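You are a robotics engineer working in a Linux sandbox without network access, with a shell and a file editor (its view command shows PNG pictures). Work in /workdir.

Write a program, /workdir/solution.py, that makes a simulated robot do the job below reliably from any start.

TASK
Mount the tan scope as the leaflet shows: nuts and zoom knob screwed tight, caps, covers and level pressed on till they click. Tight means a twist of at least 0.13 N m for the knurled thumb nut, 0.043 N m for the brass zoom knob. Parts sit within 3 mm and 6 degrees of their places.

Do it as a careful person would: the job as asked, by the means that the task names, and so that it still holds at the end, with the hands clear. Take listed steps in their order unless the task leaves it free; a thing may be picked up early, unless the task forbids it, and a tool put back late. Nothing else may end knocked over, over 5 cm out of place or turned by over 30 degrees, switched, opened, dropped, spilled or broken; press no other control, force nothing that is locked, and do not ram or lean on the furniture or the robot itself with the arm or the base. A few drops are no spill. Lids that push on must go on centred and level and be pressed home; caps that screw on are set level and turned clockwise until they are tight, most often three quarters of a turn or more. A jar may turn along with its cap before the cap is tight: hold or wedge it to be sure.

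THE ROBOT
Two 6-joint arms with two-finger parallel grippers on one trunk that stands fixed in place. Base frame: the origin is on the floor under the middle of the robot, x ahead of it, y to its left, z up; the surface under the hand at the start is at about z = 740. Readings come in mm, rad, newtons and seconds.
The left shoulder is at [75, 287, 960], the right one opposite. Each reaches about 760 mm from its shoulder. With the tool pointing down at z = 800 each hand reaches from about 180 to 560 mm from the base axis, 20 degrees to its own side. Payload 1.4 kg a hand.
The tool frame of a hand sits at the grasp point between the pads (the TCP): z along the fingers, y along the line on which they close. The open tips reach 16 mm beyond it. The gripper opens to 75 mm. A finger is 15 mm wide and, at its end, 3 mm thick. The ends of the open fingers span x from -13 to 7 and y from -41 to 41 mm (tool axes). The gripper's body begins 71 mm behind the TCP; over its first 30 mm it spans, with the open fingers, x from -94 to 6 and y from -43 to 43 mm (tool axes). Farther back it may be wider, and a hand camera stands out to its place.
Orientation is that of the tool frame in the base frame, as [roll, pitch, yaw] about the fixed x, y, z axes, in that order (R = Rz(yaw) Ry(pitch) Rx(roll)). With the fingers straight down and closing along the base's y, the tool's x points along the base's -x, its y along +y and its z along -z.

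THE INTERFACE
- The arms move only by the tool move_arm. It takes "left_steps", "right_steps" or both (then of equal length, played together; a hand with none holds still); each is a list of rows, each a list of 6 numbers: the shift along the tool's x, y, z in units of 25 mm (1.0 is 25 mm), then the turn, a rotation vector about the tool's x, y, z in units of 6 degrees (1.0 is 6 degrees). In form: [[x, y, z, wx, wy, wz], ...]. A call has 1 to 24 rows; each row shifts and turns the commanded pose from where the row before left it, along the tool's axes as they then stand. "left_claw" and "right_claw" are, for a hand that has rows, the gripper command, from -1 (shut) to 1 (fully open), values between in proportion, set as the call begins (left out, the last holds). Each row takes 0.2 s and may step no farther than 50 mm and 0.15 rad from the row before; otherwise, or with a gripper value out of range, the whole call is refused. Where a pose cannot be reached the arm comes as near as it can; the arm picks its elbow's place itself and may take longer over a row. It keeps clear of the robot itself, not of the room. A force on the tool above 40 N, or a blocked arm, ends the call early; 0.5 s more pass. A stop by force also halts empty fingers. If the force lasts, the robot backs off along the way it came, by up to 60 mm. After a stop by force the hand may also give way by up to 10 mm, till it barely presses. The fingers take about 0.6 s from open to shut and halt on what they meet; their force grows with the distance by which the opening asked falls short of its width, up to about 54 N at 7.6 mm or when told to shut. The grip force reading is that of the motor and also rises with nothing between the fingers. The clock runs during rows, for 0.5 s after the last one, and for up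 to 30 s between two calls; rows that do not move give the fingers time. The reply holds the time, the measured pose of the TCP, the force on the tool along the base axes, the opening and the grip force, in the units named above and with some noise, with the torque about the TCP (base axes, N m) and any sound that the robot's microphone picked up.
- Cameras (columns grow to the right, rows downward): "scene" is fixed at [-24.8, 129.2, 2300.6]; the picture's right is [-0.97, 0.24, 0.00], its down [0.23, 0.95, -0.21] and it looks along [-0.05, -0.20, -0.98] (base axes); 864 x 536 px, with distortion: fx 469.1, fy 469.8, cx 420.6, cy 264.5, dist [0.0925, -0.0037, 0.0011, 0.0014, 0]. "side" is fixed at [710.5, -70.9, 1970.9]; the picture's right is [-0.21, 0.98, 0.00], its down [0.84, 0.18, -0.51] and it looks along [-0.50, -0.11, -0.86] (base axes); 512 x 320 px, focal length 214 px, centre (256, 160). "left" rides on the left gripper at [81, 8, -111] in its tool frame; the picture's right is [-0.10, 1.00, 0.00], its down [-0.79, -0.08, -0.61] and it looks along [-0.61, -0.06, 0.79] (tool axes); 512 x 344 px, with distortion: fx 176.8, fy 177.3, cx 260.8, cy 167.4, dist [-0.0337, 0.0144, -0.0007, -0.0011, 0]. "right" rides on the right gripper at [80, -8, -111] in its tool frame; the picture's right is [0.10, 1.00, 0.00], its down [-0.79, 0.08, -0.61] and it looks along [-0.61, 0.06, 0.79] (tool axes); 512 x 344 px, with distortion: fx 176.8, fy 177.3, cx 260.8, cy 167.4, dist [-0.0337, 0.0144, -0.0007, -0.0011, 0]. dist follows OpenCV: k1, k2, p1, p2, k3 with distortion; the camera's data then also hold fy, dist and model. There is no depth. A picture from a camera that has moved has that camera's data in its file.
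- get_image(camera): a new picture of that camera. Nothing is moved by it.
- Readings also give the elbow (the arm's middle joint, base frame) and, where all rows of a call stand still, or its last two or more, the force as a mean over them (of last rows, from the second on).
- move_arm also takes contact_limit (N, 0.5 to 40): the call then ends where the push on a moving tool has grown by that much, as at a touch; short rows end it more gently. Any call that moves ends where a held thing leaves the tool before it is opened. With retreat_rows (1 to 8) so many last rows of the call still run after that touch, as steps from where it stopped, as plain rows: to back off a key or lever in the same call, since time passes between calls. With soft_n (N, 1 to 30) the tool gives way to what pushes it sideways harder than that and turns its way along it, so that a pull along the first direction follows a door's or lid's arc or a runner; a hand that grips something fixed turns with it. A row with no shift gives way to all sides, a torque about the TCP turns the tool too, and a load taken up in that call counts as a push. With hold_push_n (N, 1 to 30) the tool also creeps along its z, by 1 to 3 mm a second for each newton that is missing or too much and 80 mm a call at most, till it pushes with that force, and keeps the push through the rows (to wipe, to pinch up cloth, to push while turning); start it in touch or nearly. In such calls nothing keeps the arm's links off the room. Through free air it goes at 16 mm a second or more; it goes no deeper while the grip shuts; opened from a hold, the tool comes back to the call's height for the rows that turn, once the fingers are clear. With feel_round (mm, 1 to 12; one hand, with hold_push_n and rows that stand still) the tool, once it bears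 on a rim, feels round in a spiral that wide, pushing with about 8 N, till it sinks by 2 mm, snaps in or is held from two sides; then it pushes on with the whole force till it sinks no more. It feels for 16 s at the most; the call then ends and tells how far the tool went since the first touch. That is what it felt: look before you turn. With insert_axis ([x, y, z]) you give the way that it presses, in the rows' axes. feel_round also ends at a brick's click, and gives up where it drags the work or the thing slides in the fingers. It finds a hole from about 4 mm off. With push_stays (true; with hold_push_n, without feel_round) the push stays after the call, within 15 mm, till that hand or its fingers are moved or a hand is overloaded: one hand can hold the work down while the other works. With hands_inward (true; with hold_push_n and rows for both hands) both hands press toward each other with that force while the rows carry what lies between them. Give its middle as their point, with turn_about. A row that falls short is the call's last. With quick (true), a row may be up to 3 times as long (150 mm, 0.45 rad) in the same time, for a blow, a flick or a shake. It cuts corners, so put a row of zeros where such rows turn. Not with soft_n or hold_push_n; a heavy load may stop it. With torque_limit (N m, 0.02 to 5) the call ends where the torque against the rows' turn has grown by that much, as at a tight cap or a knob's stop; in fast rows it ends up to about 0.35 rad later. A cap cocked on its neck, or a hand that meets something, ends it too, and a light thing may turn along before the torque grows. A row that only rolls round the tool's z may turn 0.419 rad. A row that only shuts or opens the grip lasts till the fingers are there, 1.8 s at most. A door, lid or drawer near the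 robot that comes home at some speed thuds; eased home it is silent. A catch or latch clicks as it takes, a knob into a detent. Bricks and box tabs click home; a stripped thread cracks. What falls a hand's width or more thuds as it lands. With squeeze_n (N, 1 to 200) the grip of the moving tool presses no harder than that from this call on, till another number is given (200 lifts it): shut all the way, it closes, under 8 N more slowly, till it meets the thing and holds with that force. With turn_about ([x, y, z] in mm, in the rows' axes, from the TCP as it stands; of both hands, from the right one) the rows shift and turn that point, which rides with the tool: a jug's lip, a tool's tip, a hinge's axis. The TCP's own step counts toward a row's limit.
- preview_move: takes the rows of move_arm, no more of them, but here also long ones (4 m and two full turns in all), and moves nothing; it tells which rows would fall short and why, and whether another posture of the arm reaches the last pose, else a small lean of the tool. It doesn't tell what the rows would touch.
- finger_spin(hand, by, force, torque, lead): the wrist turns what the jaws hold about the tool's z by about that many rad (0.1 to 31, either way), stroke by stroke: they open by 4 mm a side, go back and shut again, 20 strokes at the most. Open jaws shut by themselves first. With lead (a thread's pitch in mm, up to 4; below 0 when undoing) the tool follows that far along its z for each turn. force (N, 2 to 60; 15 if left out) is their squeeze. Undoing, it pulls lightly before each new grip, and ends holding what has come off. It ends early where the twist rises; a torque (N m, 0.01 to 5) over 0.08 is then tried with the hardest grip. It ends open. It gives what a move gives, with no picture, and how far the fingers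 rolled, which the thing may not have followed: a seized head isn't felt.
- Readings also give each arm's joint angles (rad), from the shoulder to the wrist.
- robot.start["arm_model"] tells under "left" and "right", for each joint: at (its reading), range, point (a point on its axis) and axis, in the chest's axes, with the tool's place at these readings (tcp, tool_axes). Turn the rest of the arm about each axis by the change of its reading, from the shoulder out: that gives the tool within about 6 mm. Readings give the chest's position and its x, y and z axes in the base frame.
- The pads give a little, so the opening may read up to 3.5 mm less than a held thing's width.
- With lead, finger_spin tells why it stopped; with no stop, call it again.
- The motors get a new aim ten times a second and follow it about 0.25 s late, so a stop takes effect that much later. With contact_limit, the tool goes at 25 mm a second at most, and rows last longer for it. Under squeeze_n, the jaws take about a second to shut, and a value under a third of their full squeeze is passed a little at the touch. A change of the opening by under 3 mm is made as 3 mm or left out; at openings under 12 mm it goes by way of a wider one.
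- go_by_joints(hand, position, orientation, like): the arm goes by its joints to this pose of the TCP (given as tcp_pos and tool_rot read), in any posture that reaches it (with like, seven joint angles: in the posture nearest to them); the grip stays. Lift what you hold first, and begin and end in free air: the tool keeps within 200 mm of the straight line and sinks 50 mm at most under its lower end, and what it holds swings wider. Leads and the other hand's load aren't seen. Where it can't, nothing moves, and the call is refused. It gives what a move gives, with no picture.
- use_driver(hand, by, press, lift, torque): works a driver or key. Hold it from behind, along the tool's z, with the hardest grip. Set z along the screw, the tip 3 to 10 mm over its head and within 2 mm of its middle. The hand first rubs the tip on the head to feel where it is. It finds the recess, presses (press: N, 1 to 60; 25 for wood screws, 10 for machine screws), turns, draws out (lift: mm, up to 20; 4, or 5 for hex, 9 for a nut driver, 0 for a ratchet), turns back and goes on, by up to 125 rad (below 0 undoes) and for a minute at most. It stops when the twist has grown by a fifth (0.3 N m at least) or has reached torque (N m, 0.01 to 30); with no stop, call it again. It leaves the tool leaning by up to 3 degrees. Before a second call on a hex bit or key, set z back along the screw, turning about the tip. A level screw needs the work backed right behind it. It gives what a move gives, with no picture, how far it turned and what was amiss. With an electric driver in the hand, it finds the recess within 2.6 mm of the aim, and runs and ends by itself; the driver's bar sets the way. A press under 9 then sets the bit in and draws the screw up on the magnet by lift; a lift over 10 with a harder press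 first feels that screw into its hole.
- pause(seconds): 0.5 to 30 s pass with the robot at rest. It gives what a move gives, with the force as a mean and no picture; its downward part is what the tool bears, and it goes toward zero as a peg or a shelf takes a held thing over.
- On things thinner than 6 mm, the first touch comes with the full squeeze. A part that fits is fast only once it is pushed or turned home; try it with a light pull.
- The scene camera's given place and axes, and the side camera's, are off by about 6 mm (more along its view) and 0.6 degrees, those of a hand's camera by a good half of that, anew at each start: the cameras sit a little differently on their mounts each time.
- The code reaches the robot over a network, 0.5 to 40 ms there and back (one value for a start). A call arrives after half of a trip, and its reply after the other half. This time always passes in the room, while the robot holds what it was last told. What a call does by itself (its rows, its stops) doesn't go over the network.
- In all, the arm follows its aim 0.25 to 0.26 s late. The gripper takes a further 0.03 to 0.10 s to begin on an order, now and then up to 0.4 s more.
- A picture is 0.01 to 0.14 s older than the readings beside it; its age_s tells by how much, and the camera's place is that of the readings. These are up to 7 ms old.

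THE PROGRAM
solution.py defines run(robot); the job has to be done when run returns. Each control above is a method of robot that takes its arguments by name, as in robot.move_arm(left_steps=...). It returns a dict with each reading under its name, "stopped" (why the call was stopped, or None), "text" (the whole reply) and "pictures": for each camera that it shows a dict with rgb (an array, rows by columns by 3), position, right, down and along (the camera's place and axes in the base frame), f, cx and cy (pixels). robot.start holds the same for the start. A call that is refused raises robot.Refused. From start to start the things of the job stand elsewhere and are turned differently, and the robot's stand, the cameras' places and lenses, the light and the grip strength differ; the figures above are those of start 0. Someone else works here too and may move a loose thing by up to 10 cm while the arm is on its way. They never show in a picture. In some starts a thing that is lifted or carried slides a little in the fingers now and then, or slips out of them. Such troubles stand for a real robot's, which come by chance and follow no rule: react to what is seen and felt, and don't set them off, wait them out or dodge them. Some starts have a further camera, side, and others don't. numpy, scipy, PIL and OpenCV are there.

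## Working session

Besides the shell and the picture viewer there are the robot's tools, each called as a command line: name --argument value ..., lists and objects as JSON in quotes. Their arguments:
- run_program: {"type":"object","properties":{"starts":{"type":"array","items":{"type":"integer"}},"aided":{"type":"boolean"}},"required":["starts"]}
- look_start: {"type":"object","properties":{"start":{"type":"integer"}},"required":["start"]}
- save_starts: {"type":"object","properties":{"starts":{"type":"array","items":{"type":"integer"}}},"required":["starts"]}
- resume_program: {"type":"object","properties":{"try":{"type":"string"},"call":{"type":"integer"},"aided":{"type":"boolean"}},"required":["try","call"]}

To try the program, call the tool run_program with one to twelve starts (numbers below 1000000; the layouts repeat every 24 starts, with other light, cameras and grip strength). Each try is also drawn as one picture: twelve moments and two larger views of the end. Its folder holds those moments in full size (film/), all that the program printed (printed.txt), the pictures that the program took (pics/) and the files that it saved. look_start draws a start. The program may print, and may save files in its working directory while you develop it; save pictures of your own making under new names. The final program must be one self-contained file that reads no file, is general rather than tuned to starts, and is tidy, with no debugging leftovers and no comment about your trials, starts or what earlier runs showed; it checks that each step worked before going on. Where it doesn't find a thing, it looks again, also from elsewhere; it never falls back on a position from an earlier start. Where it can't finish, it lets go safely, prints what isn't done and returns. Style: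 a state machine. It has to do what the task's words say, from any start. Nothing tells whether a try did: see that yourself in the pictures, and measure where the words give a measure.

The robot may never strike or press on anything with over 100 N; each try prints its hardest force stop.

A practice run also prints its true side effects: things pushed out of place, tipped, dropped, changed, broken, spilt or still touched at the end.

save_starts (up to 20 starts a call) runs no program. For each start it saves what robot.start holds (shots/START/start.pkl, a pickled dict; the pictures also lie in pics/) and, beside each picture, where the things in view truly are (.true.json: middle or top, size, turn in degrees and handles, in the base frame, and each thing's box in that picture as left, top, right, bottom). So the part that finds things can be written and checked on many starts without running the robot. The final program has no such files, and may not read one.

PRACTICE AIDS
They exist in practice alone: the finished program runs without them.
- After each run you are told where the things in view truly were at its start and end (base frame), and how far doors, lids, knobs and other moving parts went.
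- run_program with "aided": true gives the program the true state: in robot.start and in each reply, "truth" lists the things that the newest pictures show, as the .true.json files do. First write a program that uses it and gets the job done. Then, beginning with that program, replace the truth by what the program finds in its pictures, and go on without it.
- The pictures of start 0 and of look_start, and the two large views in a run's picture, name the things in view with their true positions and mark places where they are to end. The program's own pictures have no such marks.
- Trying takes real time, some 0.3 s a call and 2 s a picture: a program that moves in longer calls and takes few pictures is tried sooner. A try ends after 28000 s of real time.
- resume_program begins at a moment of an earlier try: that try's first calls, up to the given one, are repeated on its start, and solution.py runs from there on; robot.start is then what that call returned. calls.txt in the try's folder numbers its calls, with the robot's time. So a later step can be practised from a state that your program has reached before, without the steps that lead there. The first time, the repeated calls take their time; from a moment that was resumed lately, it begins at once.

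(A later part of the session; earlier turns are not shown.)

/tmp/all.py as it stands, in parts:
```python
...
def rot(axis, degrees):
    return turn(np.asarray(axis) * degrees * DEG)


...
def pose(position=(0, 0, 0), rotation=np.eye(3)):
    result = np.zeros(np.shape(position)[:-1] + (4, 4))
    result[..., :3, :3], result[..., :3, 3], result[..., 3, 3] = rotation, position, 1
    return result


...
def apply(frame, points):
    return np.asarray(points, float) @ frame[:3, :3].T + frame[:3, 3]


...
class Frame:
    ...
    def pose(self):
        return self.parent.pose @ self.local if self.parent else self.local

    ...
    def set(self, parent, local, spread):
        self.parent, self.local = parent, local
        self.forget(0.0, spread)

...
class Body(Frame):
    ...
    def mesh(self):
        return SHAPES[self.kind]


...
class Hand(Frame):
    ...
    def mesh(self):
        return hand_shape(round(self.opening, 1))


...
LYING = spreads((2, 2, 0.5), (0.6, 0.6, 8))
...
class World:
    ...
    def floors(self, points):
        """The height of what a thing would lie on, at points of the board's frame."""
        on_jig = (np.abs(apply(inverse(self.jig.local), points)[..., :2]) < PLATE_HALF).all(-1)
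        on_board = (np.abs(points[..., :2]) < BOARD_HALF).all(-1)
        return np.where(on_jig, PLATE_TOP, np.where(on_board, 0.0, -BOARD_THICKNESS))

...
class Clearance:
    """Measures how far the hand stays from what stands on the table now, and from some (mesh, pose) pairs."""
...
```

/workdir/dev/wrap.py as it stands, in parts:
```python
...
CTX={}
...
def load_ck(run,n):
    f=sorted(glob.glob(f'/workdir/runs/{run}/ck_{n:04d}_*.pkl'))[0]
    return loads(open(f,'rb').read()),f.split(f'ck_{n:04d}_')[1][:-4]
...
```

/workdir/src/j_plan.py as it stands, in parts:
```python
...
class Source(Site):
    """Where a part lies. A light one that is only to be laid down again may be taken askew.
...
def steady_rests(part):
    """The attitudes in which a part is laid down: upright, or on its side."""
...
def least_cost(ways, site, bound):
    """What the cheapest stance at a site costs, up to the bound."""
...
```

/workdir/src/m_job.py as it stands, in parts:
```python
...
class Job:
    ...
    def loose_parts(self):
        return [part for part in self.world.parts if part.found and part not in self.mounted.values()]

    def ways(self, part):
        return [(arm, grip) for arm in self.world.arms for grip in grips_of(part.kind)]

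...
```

View /workdir/runs/030_start102/film.png

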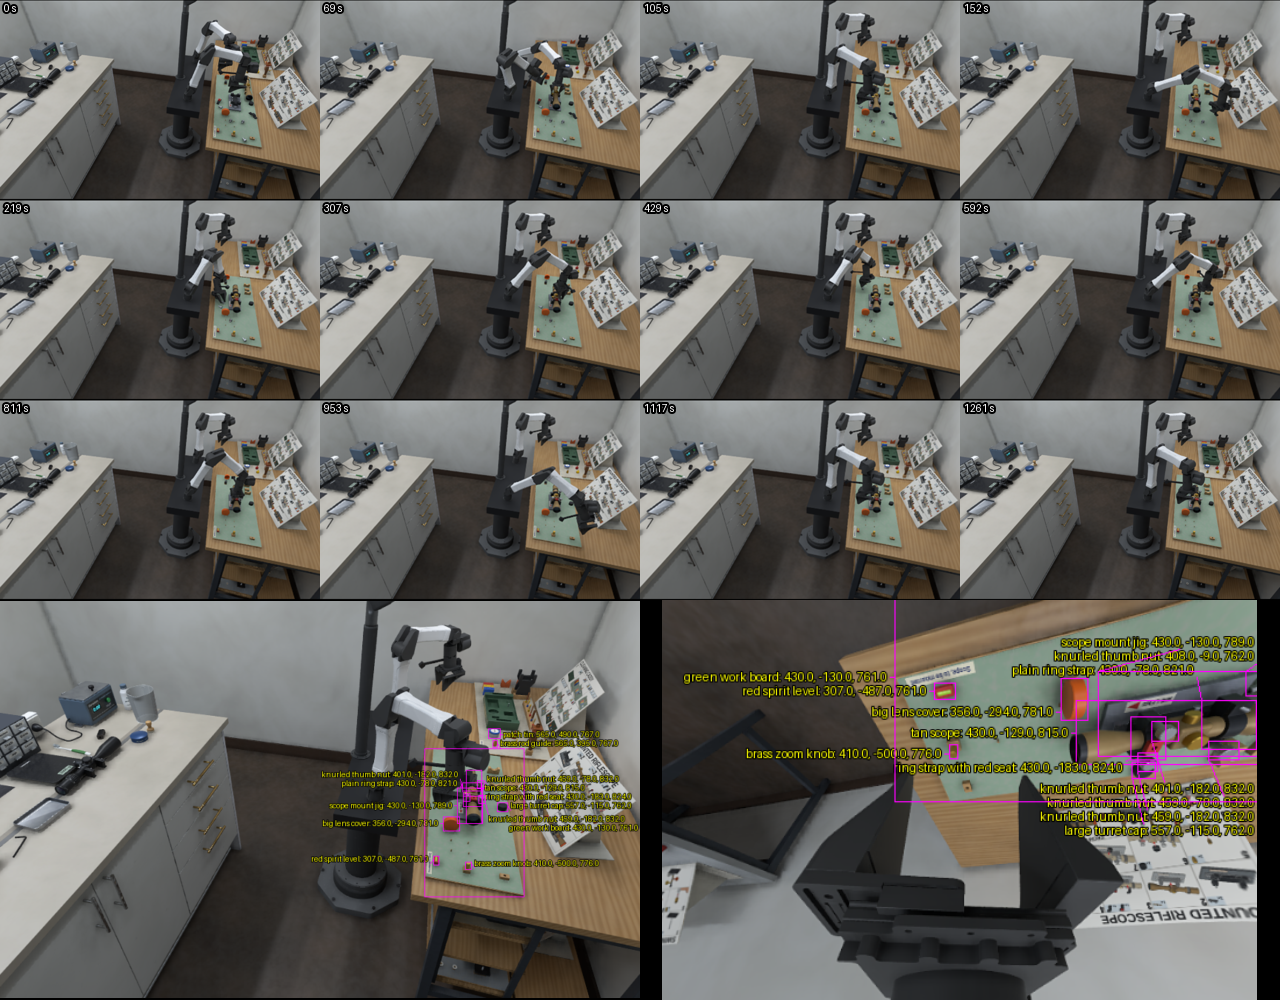

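```bash
cd /workdir && cat src/c_shapes.py | sed -n 1,163p; sed -n 1,212p src/h_world.py
```

```text
# ---------------------------------------------------------------------------
# The things of the job. The board's frame has its origin on the board's top
# under the middle of the jig; a part goes onto its seat along its own -z.
# ---------------------------------------------------------------------------

BOARD_HALF = np.array([155.0, 430.0])
BOARD_THICKNESS = 12.0
BOARD_RIM = np.array([(x * BOARD_HALF[0], y * BOARD_HALF[1], 0) for side in (-1, 1) for along in np.linspace(-1, 1, 300)
                      for x, y in ((side, along), (along, side))])
PLATE_HALF, PLATE_TOP = (45.0, 100.0), 13.8
AXIS_HEIGHT = 60.0
SADDLE_TOP = 59.3
STUD_X, STUD_Y, STUD_TOP = 29.0, 52.0, 75.0
EAR = 6.9
SEAT_TOP = 27.0
BOSS_Y, BOSS_TOP = 92.4, 29.3
ALONG_Y = rot(X, -90)
ROUND = 36


def span(middle, half):
    return middle - half, middle + half


def spot(radius, x, y, z):
    """The dark mouth of a hole."""
    return rod(radius, z - 0.3, z + 0.05, "hole", 16).at((x, y, 0))


def table_shape():
    """The table's top, and a strip of the dark floor that shows beyond its edges."""
    return Mesh([block((-193, 700), (-508, 900), (-32, -BOARD_THICKNESS), "table", quiet=True),
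                 block((-218, 700), (-530, 900), (-32, -BOARD_THICKNESS - 1), "black", quiet=True)])


def board_shape():
    xs, ys = span(0, BOARD_HALF[0]), span(0, BOARD_HALF[1])
    return Mesh([block(xs, ys, (-BOARD_THICKNESS, -0.1), "wood", quiet=True),
                 block(xs, ys, (-0.2, 0), "green"),
                 block((-152, -136.3), (-416.7, -305.3), (-0.1, 0.1), "label")])


def stands_shape():
    """The pegs, blocks and cradle that the parts are laid out on."""
    solids = [rod(2.1, 0, 11.7, "wood", 10).at((x, y, 0)) for x in (-70.4, -10.1) for y in (-230.4, -285.4)]
    solids += [block(span(-20, 11.8), span(-370, 11.8), (0, 14), "wood"),
               block(span(101.2, 14.6), span(-371.2, 8.7), (0, 12), "wood"),
               block(span(110, 17), span(215, 11.5), (0, 16), "wood", quiet=True)]
    for place, yaw, offset in (((-74, -164, 0), 0, 19.3), ((-59, 364, 0), 0, 18), ((-70, 281, 0), 90, 14)):
        solids += [block(span(x, 3.5), span(0, 11), (0, 6.5), "wood", quiet=True).at(place, rot(Z, yaw))
                   for x in (-offset, offset)]
    fork = [(-23.4, 0), (23.4, 0), (23.4, 30.3), (15.3, 30.3), (15.3, 19), (-15.3, 19), (-15.3, 30.3), (-23.4, 30.3)]
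    solids += [prism(fork, *span(y, 7.8), "wood", quiet=True).at((110, 0, 0)) for y in (153.4, 273.7)]
    return Mesh(solids)


def jig_shape():
    solids = [block(span(0, PLATE_HALF[0]), span(0, PLATE_HALF[1]), (0, PLATE_TOP), "plate"),
              block((-43, -25), (-70, 0), (13.7, 13.9), "label"),
              block(span(0, 10.5), span(0, 84), (PLATE_TOP, 22), "steel", quiet=True),
              block(span(0, 16.8), span(0, 63.7), (18.3, 39.6), "black")]
    dip = math.asin((AXIS_HEIGHT - SADDLE_TOP) / 15.2)
    saddle = ([(-36, 37), (36, 37), (36, SADDLE_TOP)] + arc(15.2, -dip, dip - math.pi, AXIS_HEIGHT)
              + [(-36, SADDLE_TOP)])
    for y in (-STUD_Y, STUD_Y):
        solids.append(prism(saddle, *span(y, 9.9), "black"))
        solids += [rod(2.4, SADDLE_TOP, STUD_TOP, "steel", 12).at((x, y, 0)) for x in (-STUD_X, STUD_X)]
    return Mesh(solids)


def scope_shape():
    outline = [((0, -154), "hole"), ((23, -154), "hole"), ((23, -161.8), "black"), ((25.7, -161.8), "black"),
               ((25.7, -151.6), "tan"), ((25.7, -120.7), "tan"), ((15, -77.9), "tan"), ((15, 72.1), "tan"),
               ((20.9, 80.9), "tan"), ((20.9, 84.3), "black"), ((22.3, 84.3), "black"), ((22.3, 100.4), "black"),
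               ((20.9, 100.4), "tan"), ((20.9, 151.9), "black"), ((20.9, 162.2), "black"),
               ((17.5, 162.2), "hole"), ((17.5, 156), "hole"), ((0, 156), "hole")]
    points, materials = zip(*outline)
    return Mesh([lathe(points, materials, 28).at(rotation=ALONG_Y),
                 block(span(0, 18.2), span(0, 19.4), span(0, 17.8), "tan"),
                 rod(11, 17.8, 32.6, "brass"),
                 rod(8.8, 18.2, 30.2, "brass").at(rotation=rot(Y, -90)),
                 rod(5.6, 21, BOSS_TOP, "tan", 16).at((0, BOSS_Y, 0)),
                 spot(2.2, 0, BOSS_Y, BOSS_TOP)])


def strap_shape(with_seat):
    inner, outer = math.asin(0.5 / 15.4), math.asin((EAR + 0.5) / 20.6)
    outline = ([(-35.8, 0)] + arc(15.4, math.pi - inner, inner, -0.5) + [(35.8, 0), (35.8, EAR)]
               + arc(20.6, outer, math.pi - outer, -0.5) + [(-35.8, EAR)])
    solids = [prism(outline, -9.8, 9.8, "black")] + [spot(2.7, x, 0, EAR) for x in (-STUD_X, STUD_X)]
    if with_seat:
        solids += [block(span(0, 10.8), span(0, 9.8), (19, SEAT_TOP), "red"), spot(3.5, 0, 0, SEAT_TOP)]
    return Mesh(solids, 2)


def nut_shape():
    profile = [(0, -14.4), (2.5, -14.5), (5.4, -14.5), (5.4, 3), (10.2, 3), (10.2, 14.5), (0, 14.5)]
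    return Mesh([lathe(profile, ["hole"] + ["steel"] * 5, 20)], ROUND, swell=0.8)


def knob_shape():
    profile = [(0, -17), (1.9, -17), (1.9, -8), (4.6, -8), (4.6, 0), (7, 0), (7, 17), (0, 17)]
    return Mesh([lathe(profile, ["steel"] * 2 + ["brass"] * 5, 20)], ROUND)


def level_shape():
    return Mesh([block(span(0, 14.6), span(0, 7.6), (8, 19.7), "red"),
                 block(span(0, 11), span(0, 3.3), (18.7, 20.1), "lime"),
                 rod(3, 0, 8, "black", 12)], 2)


def cup_shape(radius, height, bore, material):
    top, inside = height / 2, "hole" if material == "black" else material
    profile = [(0, top - 2.5), (bore, top - 2.5), (bore, -top), (radius, -top), (radius, top), (0, top)]
    return Mesh([lathe(profile, [inside] * 2 + [material] * 3, 28)], ROUND, cup=True)


# Sections of one finger: z, x from and to, y from and to, counted from the pad.
FINGER = [(-58, -92, 6, 2, 24), (-42, -55, 6, 1.6, 20), (-11.3, -28.4, 6, 0.7, 7.3), (14.7, -5.6, 6, -0.1, 2.6)]
PALM = (-94, 7), (-65, 65), (-200, -55)


@functools.lru_cache(maxsize=8)
def hand_shape(opening):
    half = opening / 2
    return Mesh([loft([(z, a, b, half + c, half + d) for z, a, b, c, d in FINGER], "finger"),
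                 loft([(z, a, b, -half - d, -half - c) for z, a, b, c, d in FINGER], "finger"),
                 block(*PALM, "finger", quiet=True)])


# How many times more room than a fingertip each of the hand's hulls should have.
HULL_MARGINS = np.array([1.5, 1.5, 1.5, 1.5, 1, 1, 2.5, 2.5, 2.5, 2.5])


@functools.lru_cache(maxsize=None)
def hand_hulls(narrow, wide):
    """The room that the fingers sweep between two openings; the palm, the wrist and the camera on its stalk."""
    rings = [box_corners((a, b), (narrow / 2 + c, wide / 2 + d), [z]) for z, a, b, c, d in FINGER]
    fingers = [Hull(np.vstack(pair) * (1, side, 1)) for pair in zip(rings, rings[1:]) for side in (1, -1)]
    camera = [(x, y, z) for x, z in ((70, -118), (93, -100), (110, -123), (87, -142)) for y in (-26, 26)]
    return fingers + [Hull(box_corners(PALM[0], PALM[1], (-100, -55))),
                      Hull(box_corners((-100, 12), (-56, 56), (-215, -100))),
                      Hull(camera), Hull(box_corners((0, 85), (-22, 22), (-150, -108)))]


SHAPES = {
    "table": table_shape(),
    "board": board_shape(),
    "stands": stands_shape(),
    "jig": jig_shape(),
    "scope": scope_shape(),
    "red strap": strap_shape(True),
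    "plain strap": strap_shape(False),
    "nut": nut_shape(),
    "knob": knob_shape(),
    "large cap": cup_shape(16.9, 20, 12, "black"),
    "small cap": cup_shape(14, 19.4, 9.5, "black"),
    "big cover": cup_shape(29, 17.4, 26, "orange"),
    "small cover": cup_shape(23.6, 17.4, 21, "orange"),
    "level": level_shape(),
}


# ---------------------------------------------------------------------------
# The scene: looking at it and keeping clear of it
# ---------------------------------------------------------------------------

TABLE_TOP = 740.0
LYING = spreads((2, 2, 0.5), (0.6, 0.6, 8))
PROPPED = spreads((3, 3, 4), (10, 10, 8))
CREEP = spreads((0.2, 0.03, 0.2), (0.05, 0.4, 0.05))
PART_KINDS = ["scope", "red strap", "plain strap", "nut", "nut", "nut", "nut", "knob",
              "large cap", "small cap", "big cover", "small cover", "level"]


def fingertips_only(edges):
    return (edges.local[:, 2] > -38) & (edges.local[:, 0] > -30) & (edges.outward != 0)


class World:
    def __init__(self, robot):
        self.belief = belief = Belief()
        self.heard = []
        self.arms = [Arm(robot, belief, side, self.heard) for side in ("left", "right")]
        self.board = Body(belief, "board", spread=spreads(0, 0))
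        self.table = Body(belief, "table", self.board, spreads(0, 0))
        self.stands = Body(belief, "stands", self.board, spreads((0.5, 0.5, 0.2), 0.03))
        self.jig = Body(belief, "jig", self.board, spreads((1, 1, 0.2), (0.1, 0.1, 0.3)))
        self.fixtures = [self.board, self.table, self.stands, self.jig]
        self.parts = [Body(belief, kind) for kind in PART_KINDS]

    def part(self, kind):
        return next(part for part in self.parts if part.kind == kind)

    def other(self, arm):
        return self.arms[arm is self.arms[0]]

    def bodies(self):
        return [body for body in self.fixtures + self.parts + [arm.hand for arm in self.arms] if body.found]

    def missing(self):
        return [part for part in self.parts if not part.found]

    def resting(self):
        """The parts that have been found and aren't in a hand."""
        return [part for part in self.parts if part.found and not isinstance(part.parent, Hand)]

    def on_board(self, body):
        return inverse(self.board.pose) @ body.pose

    def scene(self, arm):
        """Each body's mesh and its pose before an arm's camera."""
        eye = inverse(arm.camera.pose)
        return [(body.mesh, eye @ body.pose) for body in self.bodies()]

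    def locate_board(self, pictures):
        """Lays one picture of each hand flat on the table and slides the board's outline over their green."""
        cell, top = 6.0, TABLE_TOP + BOARD_THICKNESS
        places = np.moveaxis(np.mgrid[40:820:cell, -800:800:cell, top:top + 1], 0, -1)[:, :, 0]
        green = np.zeros(places.shape[:2], np.float32)
        for arm, picture in zip(self.arms, pictures):
            flat = flatten(apply(inverse(arm.camera.pose), places))
            pixels = picture.pixels(flat)
            tones = tone(picture.sample(picture.opponent, pixels))
            seen = picture.inside(pixels) & (np.abs(flat) < 1.8).all(-1) & (tones[..., 0] > math.log(80))
            green += np.clip((0.04 - tones[..., 1]) / 0.06, -1, 1) * seen
        half = np.rint(BOARD_HALF / cell).astype(int) + 8
        offsets = np.moveaxis(np.mgrid[-half[0]:half[0] + 1, -half[1]:half[1] + 1], 0, -1) * cell
        best = 0.0
        for yaw in range(-9, 10, 3):
            beyond = (np.abs(offsets @ rot(Z, yaw)[:2, :2]) - BOARD_HALF).max(-1)
            scores = cv2.matchTemplate(green, np.float32((beyond < 0) - 0.7 * (np.abs(beyond - 20) < 20)), cv2.TM_CCORR)
            if scores.max() > best:
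                best = scores.max()
                middle = places[tuple(np.unravel_index(scores.argmax(), scores.shape) + half)]
                self.board.set(None, pose(middle, rot(Z, yaw)), spreads((22, 22, 2), (0.1, 0.1, 2.5)))
        return best * cell ** 2 > BOARD_HALF.prod()

    def picture(self, arm, picture):
        """A new picture with the colour cast taken out, by the board's green."""
        picture = picture or arm.picture()
        pixels = np.mgrid[4:picture.width:9, 4:picture.height:9].reshape(2, -1).T
        material = cast(self.scene(arm), picture.flat(pixels))[2]
        colours = picture.rgb[pixels[:, 1], pixels[:, 0]][material == MATERIAL["green"]]
        colours = colours[(colours[:, 1] > 0.97 * colours.max(1)) & (colours[:, 1] > 45)]
        if len(colours) > 60:
            arm.gain = np.array(LOOKS["green"][0]) / np.median(colours, 0)
        picture.balance(np.ones(3) if arm.gain is None else arm.gain)
        return picture

    def fit(self, arm, picture, group, jolt=None):
        """Fits bodies to a picture as one; a jolt is further doubt of the first, along its parent's axes."""
        bodies, body = self.bodies(), group[0]
        doubt = body.doubt_against(arm.camera) + fit_bias(body.mesh, inverse(arm.camera.pose) @ body.pose)
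        if jolt is not None:
            axes = both(arm.camera.pose).T @ both(body.parent.pose if body.parent else np.eye(4))
            doubt = doubt + axes @ np.diag(jolt ** 2) @ axes.T
        return Fit(picture, self.scene(arm), [bodies.index(member) for member in group], doubt,
                   fingertips_only if body.kind == "hand" else None)

    def learn(self, arm, body, fit, extra=np.zeros(6)):
        bias = fit_bias(body.mesh, inverse(arm.camera.pose) @ body.pose) + np.diag(extra ** 2)
        self.belief.learn(body.motion_against(arm.camera), *fit.softened(bias))

    def jolts_of(self, body):
        """How far a body may have been moved unnoticed: a little, or a good deal."""
        if body is self.board:
            return [spreads((4, 4, 0.1), (0.02, 0.02, 0.6))]
        if body is self.jig:
            return [spreads((4, 4, 0.1), (0.05, 0.05, 3)), spreads((16, 16, 0.1), (0.05, 0.05, 9))]
        if isinstance(body.parent, Hand):
            return [spreads((2.5, 0.4, 2.5), (2, 8, 2)), spreads((5, 0.5, 5), (4, 16, 4))]
        return [spreads((2.5, 2.5, 1.5), (3, 3, 5))]

    def refit(self, arm, picture, body, fit):
        """A poor fit gives way to a clearly better one farther off."""
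        for jolt, poor in zip(self.jolts_of(body), (0.62, 0.3)):
            if fit.share < poor and fit.amount > 15:
                wide = self.fit(arm, picture, [body], jolt)
                if wide.amount > 15 and wide.share > max(1.2 * fit.share + 0.05, 0.35):
                    body.loosen(jolt)
                    return wide
        return fit

    def look(self, arm, watch=(), picture=None):
        """Takes a picture and corrects the belief by it. Watched bodies may have been jolted."""
        picture = self.picture(arm, picture)
        if np.trace(self.board.doubt_against(arm.camera)[3:, 3:]) > (1.2 * DEG) ** 2:
            standing = [part for part in self.resting() if part.parent is self.board]
            fit = self.fit(arm, picture, [self.board, self.stands, self.jig] + standing)
            if fit.share > 0.2:
                self.learn(arm, self.board, fit, spreads(1.0, 0.3))
        held = [part for part in self.parts if isinstance(part.parent, Hand)]
        for part in held:
            part.loosen(CREEP)
        fits = {}
        for body in [self.jig, self.board, self.stands] + self.resting() + held + [arm.hand] * (not arm.held):
            fits[body] = self.fit(arm, picture, [body])
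            if body in (self.jig, self.board, *held, *watch):
                fits[body] = self.refit(arm, picture, body, fits[body])
            if fits[body].good:
                self.learn(arm, body, fits[body])
        return View(self, arm, picture, fits)

    def seems_reversed(self, arm, picture, part):
        others = self.scene(arm)
        mesh, frame = others.pop(self.bodies().index(part))
        return mesh.cup and way_round(picture, others, mesh, frame) < -0.7

    def floors(self, points):
        """The height of what a thing would lie on, at points of the board's frame."""
        on_jig = (np.abs(apply(inverse(self.jig.local), points)[..., :2]) < PLATE_HALF).all(-1)
        on_board = (np.abs(points[..., :2]) < BOARD_HALF).all(-1)
        return np.where(on_jig, PLATE_TOP, np.where(on_board, 0.0, -BOARD_THICKNESS))

    def bears(self, mesh, local):
        """Whether a thing would lie on something here, and not in it."""
        points = apply(local, mesh.cloud)
        gaps = points[:, 2] - self.floors(points)
        return gaps.min() < 3 and (gaps < -2.5).mean() < 0.06


class View:
    """A picture with each body's fit, and the places that the board and the hands had before its camera."""

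    def __init__(self, world, arm, picture, fits):
        self.picture, self.fits = picture, fits
        self.eye = inverse(arm.camera.pose) @ world.board.pose
        self.moving = [(body.mesh, inverse(arm.camera.pose) @ body.pose)
                       for other in world.arms for body in (other.hand, other.held) if body]
        self.guesses = {}


class Clearance:
    """Measures how far the hand stays from what stands on the table now, and from some (mesh, pose) pairs."""

    def __init__(self, world, without=(), besides=()):
        things = [(body.mesh, body.pose) for body in [world.stands, world.jig] + world.parts
                  if body.found and body not in without]
        self.things = np.vstack([apply(frame, mesh.cloud) for mesh, frame in things + list(besides)])
        self.points = np.vstack([self.things, apply(world.board.pose, BOARD_RIM)]).T.copy()
        self.to_board = inverse(world.board.pose)

    def over_floor(self, corners, tools):
        """How far each corner is from the board and the table, at one tool pose or a stack of them."""
        frames = self.to_board @ tools
        x, y, z = np.moveaxis(frames[..., :3, :3] @ corners.T + frames[..., :3, 3:], -2, 0)
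        beside = np.maximum(np.abs(x) - BOARD_HALF[0], np.abs(y) - BOARD_HALF[1])
        return np.minimum(z + BOARD_THICKNESS, np.maximum(z, beside))

    def gaps(self, hulls, tool, limits):
        """Each hull's distance from the table and the things on it, up to its limit."""
        corners = [hull.corners for hull in hulls]
        every, starts = np.vstack(corners), np.cumsum([0] + [len(part) for part in corners[:-1]])
        floors = np.minimum.reduceat(self.over_floor(every, tool), starts)
        extent, undo = apply(tool, every), inverse(tool)
        near = undo[:3, :3] @ within(self.points, extent.min(0) - 25, extent.max(0) + 25) + undo[:3, 3:]
        return np.minimum(floors, [hull.distance(near, limit) for hull, limit in zip(hulls, limits)])

    def of(self, hulls, tool):
        return self.gaps(hulls, tool, [25.0] * len(hulls)).min()

    def of_hand(self, hulls, tool):
        """The fingertips' clearance; the rest of the hand needs more, so its clearance counts less."""
        gaps = self.gaps(hulls, tool, 8 * HULL_MARGINS)
        return np.minimum(gaps / HULL_MARGINS, gaps * HULL_MARGINS ** 2).min()

    def overhang(self, tool):
        """How far the hand reaches out over the board's far side and ends, where other things may stand."""
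        corners = apply(self.to_board @ tool, np.vstack([hull.corners for hull in hand_hulls(40, 40)]))
        far = corners[:, 0] - 0.3 * corners[:, 2] - BOARD_HALF[0]
        ends = np.abs(corners[:, 1]) - 0.5 * corners[:, 2] - BOARD_HALF[1]
        return max(far.max(), ends.max(), 0.0)
```

```bash
cd /workdir && ls runs/030_start102/pics | grep png | awk -F_ '$1>640 && $1<670' | tr '\n' ' '; grep -n "get_image" runs/030_start102/calls.txt | awk -F: '$1>605 && $1<625' | head; python3 - <<'E'
import cv2,glob,numpy as np
fs=sorted(glob.glob('/workdir/runs/030_start102/pics/*.png'))
print(len(fs))
E
```

```text
646_right.png 656_right.png 659_right.png 661_right.png 664_left.png 666_left.png 668_left.png 606:606 918.0 s get_image
609:609 921.4 s get_image
611:611 924.2 s get_image
614:614 932.5 s get_image
616:616 937.0 s get_image
618:618 939.4 s get_image
621:621 945.1 s get_image
623:623 947.5 s get_image
203
```

```bash
cd /workdir && cat dev/vlib.py | head -20; cat > dev/t39.py <<'E'
# t39.py RUN N KIND COUNT: where can a part not be taken?
exec(open('/workdir/dev/vlib.py').read())
j,_=load_ck(sys.argv[1],int(sys.argv[2])); CTX['job']=j; w=j.world; kind=sys.argv[3]
for a in w.arms: a.mishaps.clear()
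part=next(p for p in j.loose_parts() if p.kind==kind); C=Clearance(w,[part]); rng=np.random.default_rng(1)
from scipy.spatial import cKDTree
tree=cKDTree(apply(C.to_board,C.things)); bad=[]; n=0; t=time.process_time()
rest=steady_rests(part)[0]
while n<int(sys.argv[4]):
    xy=rng.uniform((-110,-260),(110,260)); yaw=rng.uniform(0,360)
    L=pose((*xy,0),rot(Z,yaw))@pose(-apply(rest,part.mesh.centre)*(1,1,0))@rest
    pts=apply(L,part.mesh.cloud); gap=tree.query(pts)[0].min()
    if gap<5 or (w.floors(pts)>0).any(): continue
    n+=1; part.set(w.board,L,LYING)
    c=least_cost(j.ways(part),Source(C,part,askew=True),30) if not hasattr(Job,'cornered_cost') else j.cornered_cost(part)
    if c>=29: bad.append((*xy.round().astype(int),int(yaw),int(gap)))
print(kind,len(bad),'of',n,'%.0fs'%(time.process_time()-t)); print(sorted([tuple(map(int,b)) for b in bad],key=lambda b:b[1]))
E
export OMP_NUM_THREADS=1; (python3 dev/t39.py 030_start102 625 nut 300; python3 dev/t39.py 030_start102 625 "large cap" 300) & (python3 dev/t39.py 030_start102 625 level 300); wait
```

```text
_s=open('/workdir/dev/ovv.py').read(); exec(_s[:_s.index("if __name__")]); exec(open('/workdir/dev/wrap.py').read())
def log(*a): pass
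def save(*a): pass
class R: n=0; t=0; truth=None
CTX['rec']=R()
class V: pass
def view_of(run,n):
    pic,scene,kinds=load_view(run+'/../'+run if 0 else run,n); v=V(); v.picture=pic; v.eye=scene[kinds.index('board')][1]
    v.moving=[s for s,k in zip(scene,kinds) if k=='hand']; v.guesses={}; return v
def view_numbers(run): return sorted(int(os.path.basename(f).split('_')[1]) for f in glob.glob(f'/workdir/runs/{run}/v_*.pkl'))
def first_ck(run): return loads(open(sorted(glob.glob(f'/workdir/runs/{run}/ck_*choose.pkl'))[0],'rb').read())
nut 18 of 300 45s
[(-3, -149, 47, 14), (23, -148, 250, 17), (14, -148, 114, 17), (-100, -139, 200, 8), (-84, -137, 20, 8), (-5, -135, 274, 15), (26, -130, 143, 12), (-29, -129, 39, 15), (20, -125, 302, 9), (22, -125, 95, 7), (19, 124, 120, 9), (14, 125, 339, 7), (13, 140, 103, 20), (1, 148, 106, 18), (3, 151, 359, 19), (-9, 155, 236, 20), (-6, 156, 231, 19), (23, 159, 226, 20)]
level 17 of 300 107s
[(-17, -154, 108, 16), (-3, -149, 47, 15), (14, -148, 114, 15), (22, -143, 1, 16), (-15, -139, 5, 15), (-5, -135, 274, 14), (26, -130, 143, 14), (25, -130, 36, 14), (-29, -129, 39, 13), (20, -125, 302, 8), (22, -125, 95, 9), (19, 124, 120, 7), (14, 125, 339, 12), (13, 140, 103, 19), (1, 148, 106, 14), (3, 151, 359, 9), (-14, 160, 84, 8)]
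large cap 14 of 300 72s
[(-17, -154, 108, 13), (-3, -149, 47, 15), (22, -143, 1, 15), (3, -141, 84, 15), (-15, -139, 5, 15), (-5, -135, 274, 15), (-29, -129, 39, 12), (20, -125, 302, 7), (22, -125, 95, 7), (19, 124, 120, 7), (14, 125, 339, 8), (13, 140, 103, 13), (1, 148, 106, 6), (3, 151, 359, 9)]
```

```bash
cd /workdir && for f in runs/02[5-9]_start*/log.txt runs/030_*/log.txt; do awk -v f=$f '/^  plan /{p=$0} /^STATE/{s=$2} /confirm .* False/{ if(s=="approach"){split(p,a,"]"); last=a[1]; pend=1}} /^  plan /{ if(pend){split($0,b,"]"); print substr(f,6,12), last"]  ->", b[1]"]"; pend=0}}' $f; done | sed 's/  */ /g' | head -60
```

```text
026_start10/ plan nut [-90. 178. 10.] -> plan nut [-90. 178. 10.]
026_start11/ plan nut [-182. -30. -1.] -> plan nut [-182. -29. -2.]
026_start11/ plan nut [-165. -210. 4.] -> plan nut [-166. -212. 4.]
026_start2/l plan nut [ 59. -249. 11.] -> plan nut [-129. 29. 11.]
026_start2/l plan nut [ 60. -250. 10.] -> plan nut [ 60. -249. 10.]
026_start2/l plan nut [ -89. -113. 11.] -> plan nut [ -88. -113. 11.]
026_start3/l plan nut [ 38. -260. 11.] -> plan nut [ 39. -259. 10.]
026_start4/l plan nut [-73. -23. 11.] -> plan nut [-74. -23. 11.]
026_start4/l plan nut [-165. 9. 4.] -> plan nut [-166. 10. 4.]
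026_start6/l plan nut [ -36. -238. 11.] -> plan nut [ -36. -237. 11.]
026_start7/l plan nut [-131. -106. 11.] -> plan nut [-92. -28. 10.]
026_start7/l plan nut [ -60. -401. 12.] -> plan nut [ -60. -401. 11.]
027_start15/ plan nut [ 172. -173. -1.] -> plan nut [ 173. -172. -1.]
027_start15/ plan nut [-102. -105. 10.] -> plan nut [-102. -105. 10.]
027_start15/ plan large cap [-180. 15. 5.] -> plan large cap [-180. 14. 5.]
027_start16/ plan nut [ -83. -118. 11.] -> plan nut [ -83. -118. 11.]
027_start16/ plan big cover [ -75. -165. 30.] -> plan big cover [ -76. -199. 9.]
027_start17/ plan nut [-110. -236. 10.] -> plan nut [-101. -327. 11.]
027_start18/ plan nut [-135. -290. 10.] -> plan nut [-135. -290. 10.]
027_start19/ plan nut [-158. -2. 11.] -> plan nut [-158. -2. 11.]
027_start19/ plan nut [ -32. -408. 11.] -> plan nut [ -32. -408. 11.]
027_start19/ plan nut [ 222. -215. -1.] -> plan nut [ 222. -214. -1.]
027_start19/ plan level [ 142. -385. -0.] -> plan level [ 116. -306. 8.]
027_start20/ plan plain strap [110. 35. 0.] -> plan plain strap [110. -24. 0.]
027_start20/ plan nut [ 154. -216. 11.] -> plan nut [ 154. -216. 11.]
027_start20/ plan large cap [-64. 468. 11.] -> plan large cap [-59. 479. 1.]
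027_start21/ plan nut [ -65. -386. 11.] -> plan nut [ -64. -386. 10.]
027_start22/ plan nut [ 145. -377. 9.] -> plan nut [ 127. -358. 11.]
027_start23/ plan nut [-91. 150. 10.] -> plan nut [-90. 149. 10.]
028_start0/l plan nut [ 118. -402. 10.] -> plan nut [ 117. -401. 10.]
028_start0/l plan level [ 133. -347. 9.] -> plan level [ 131. -348. 8.]
028_start13/ plan nut [ 150. -147. 11.] -> plan nut [132. -85. 10.]
028_start14/ plan nut [-154. 21. 11.] -> plan nut [-155. 21. 10.]
028_start14/ plan nut [ 77. -436. 10.] -> plan nut [ 79. -446. -2.]
028_start15/ plan scope [108. 182. 33.] -> plan scope [109. 145. 44.]
028_start15/ plan nut [ 173. -173. -1.] -> plan nut [ 173. -172. -1.]
028_start15/ plan large cap [-180. 15. 5.] -> plan large cap [-180. 14. 5.]
028_start15/ plan level [74. 11. 8.] -> plan level [74. 12. 7.]
028_start15/ plan level [-65. 172. 8.] -> plan level [-81. 170. 7.]
028_start15/ plan level [-81. 170. 7.] -> plan level [-83. 171. 9.]
028_start16/ plan nut [ -83. -118. 11.] -> plan nut [ -82. -118. 10.]
028_start20/ plan nut [ 153. -216. 11.] -> plan nut [ 153. -216. 11.]
028_start22/ plan nut [ 135. -163. 11.] -> plan nut [-141. -260. 10.]
028_start22/ plan nut [-141. -260. 10.] -> plan nut [ -75. -322. 10.]
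028_start22/ plan nut [ 135. -163. 11.] -> plan nut [-74. -75. 11.]
028_start22/ plan nut [ 135. -162. 10.] -> plan nut [ 135. -163. 11.]
028_start3/l plan nut [-102. -322. 11.] -> plan nut [-102. -323. 11.]
028_start3/l plan knob [ -21. -371. 24.] -> plan knob [ -18. -372. 17.]
028_start3/l plan knob [ -18. -372. 17.] -> plan knob [ -20. -371. 22.]
028_start4/l plan nut [-73. -23. 11.] -> plan nut [-74. -23. 11.]
028_start4/l plan nut [-166. 9. 4.] -> plan nut [-166. 10. 4.]
028_start4/l plan knob [ -20. -371. 24.] -> plan knob [ -18. -373. 17.]
028_start4/l plan level [-83. 173. 8.] -> plan level [-85. 171. 9.]
028_start8/l plan nut [ -3. -420. 10.] -> plan nut [ -90. -386. 10.]
028_start8/l plan knob [ -20. -371. 24.] -> plan knob [ -68. -366. 7.]
029_start25/ plan nut [-144. -145. 11.] -> plan nut [-144. -145. 10.]
029_start25/ plan nut [ 145. -126. 11.] -> plan nut [ 145. -126. 11.]
029_start25/ plan large cap [-114. 299. 11.] -> plan large cap [-125. 328. 10.]
029_start30/ plan nut [-90. 178. 10.] -> plan nut [-128. 246. 10.]
029_start30/ plan nut [ -36. -238. 11.] -> plan nut [ -36. -237. 11.]
```

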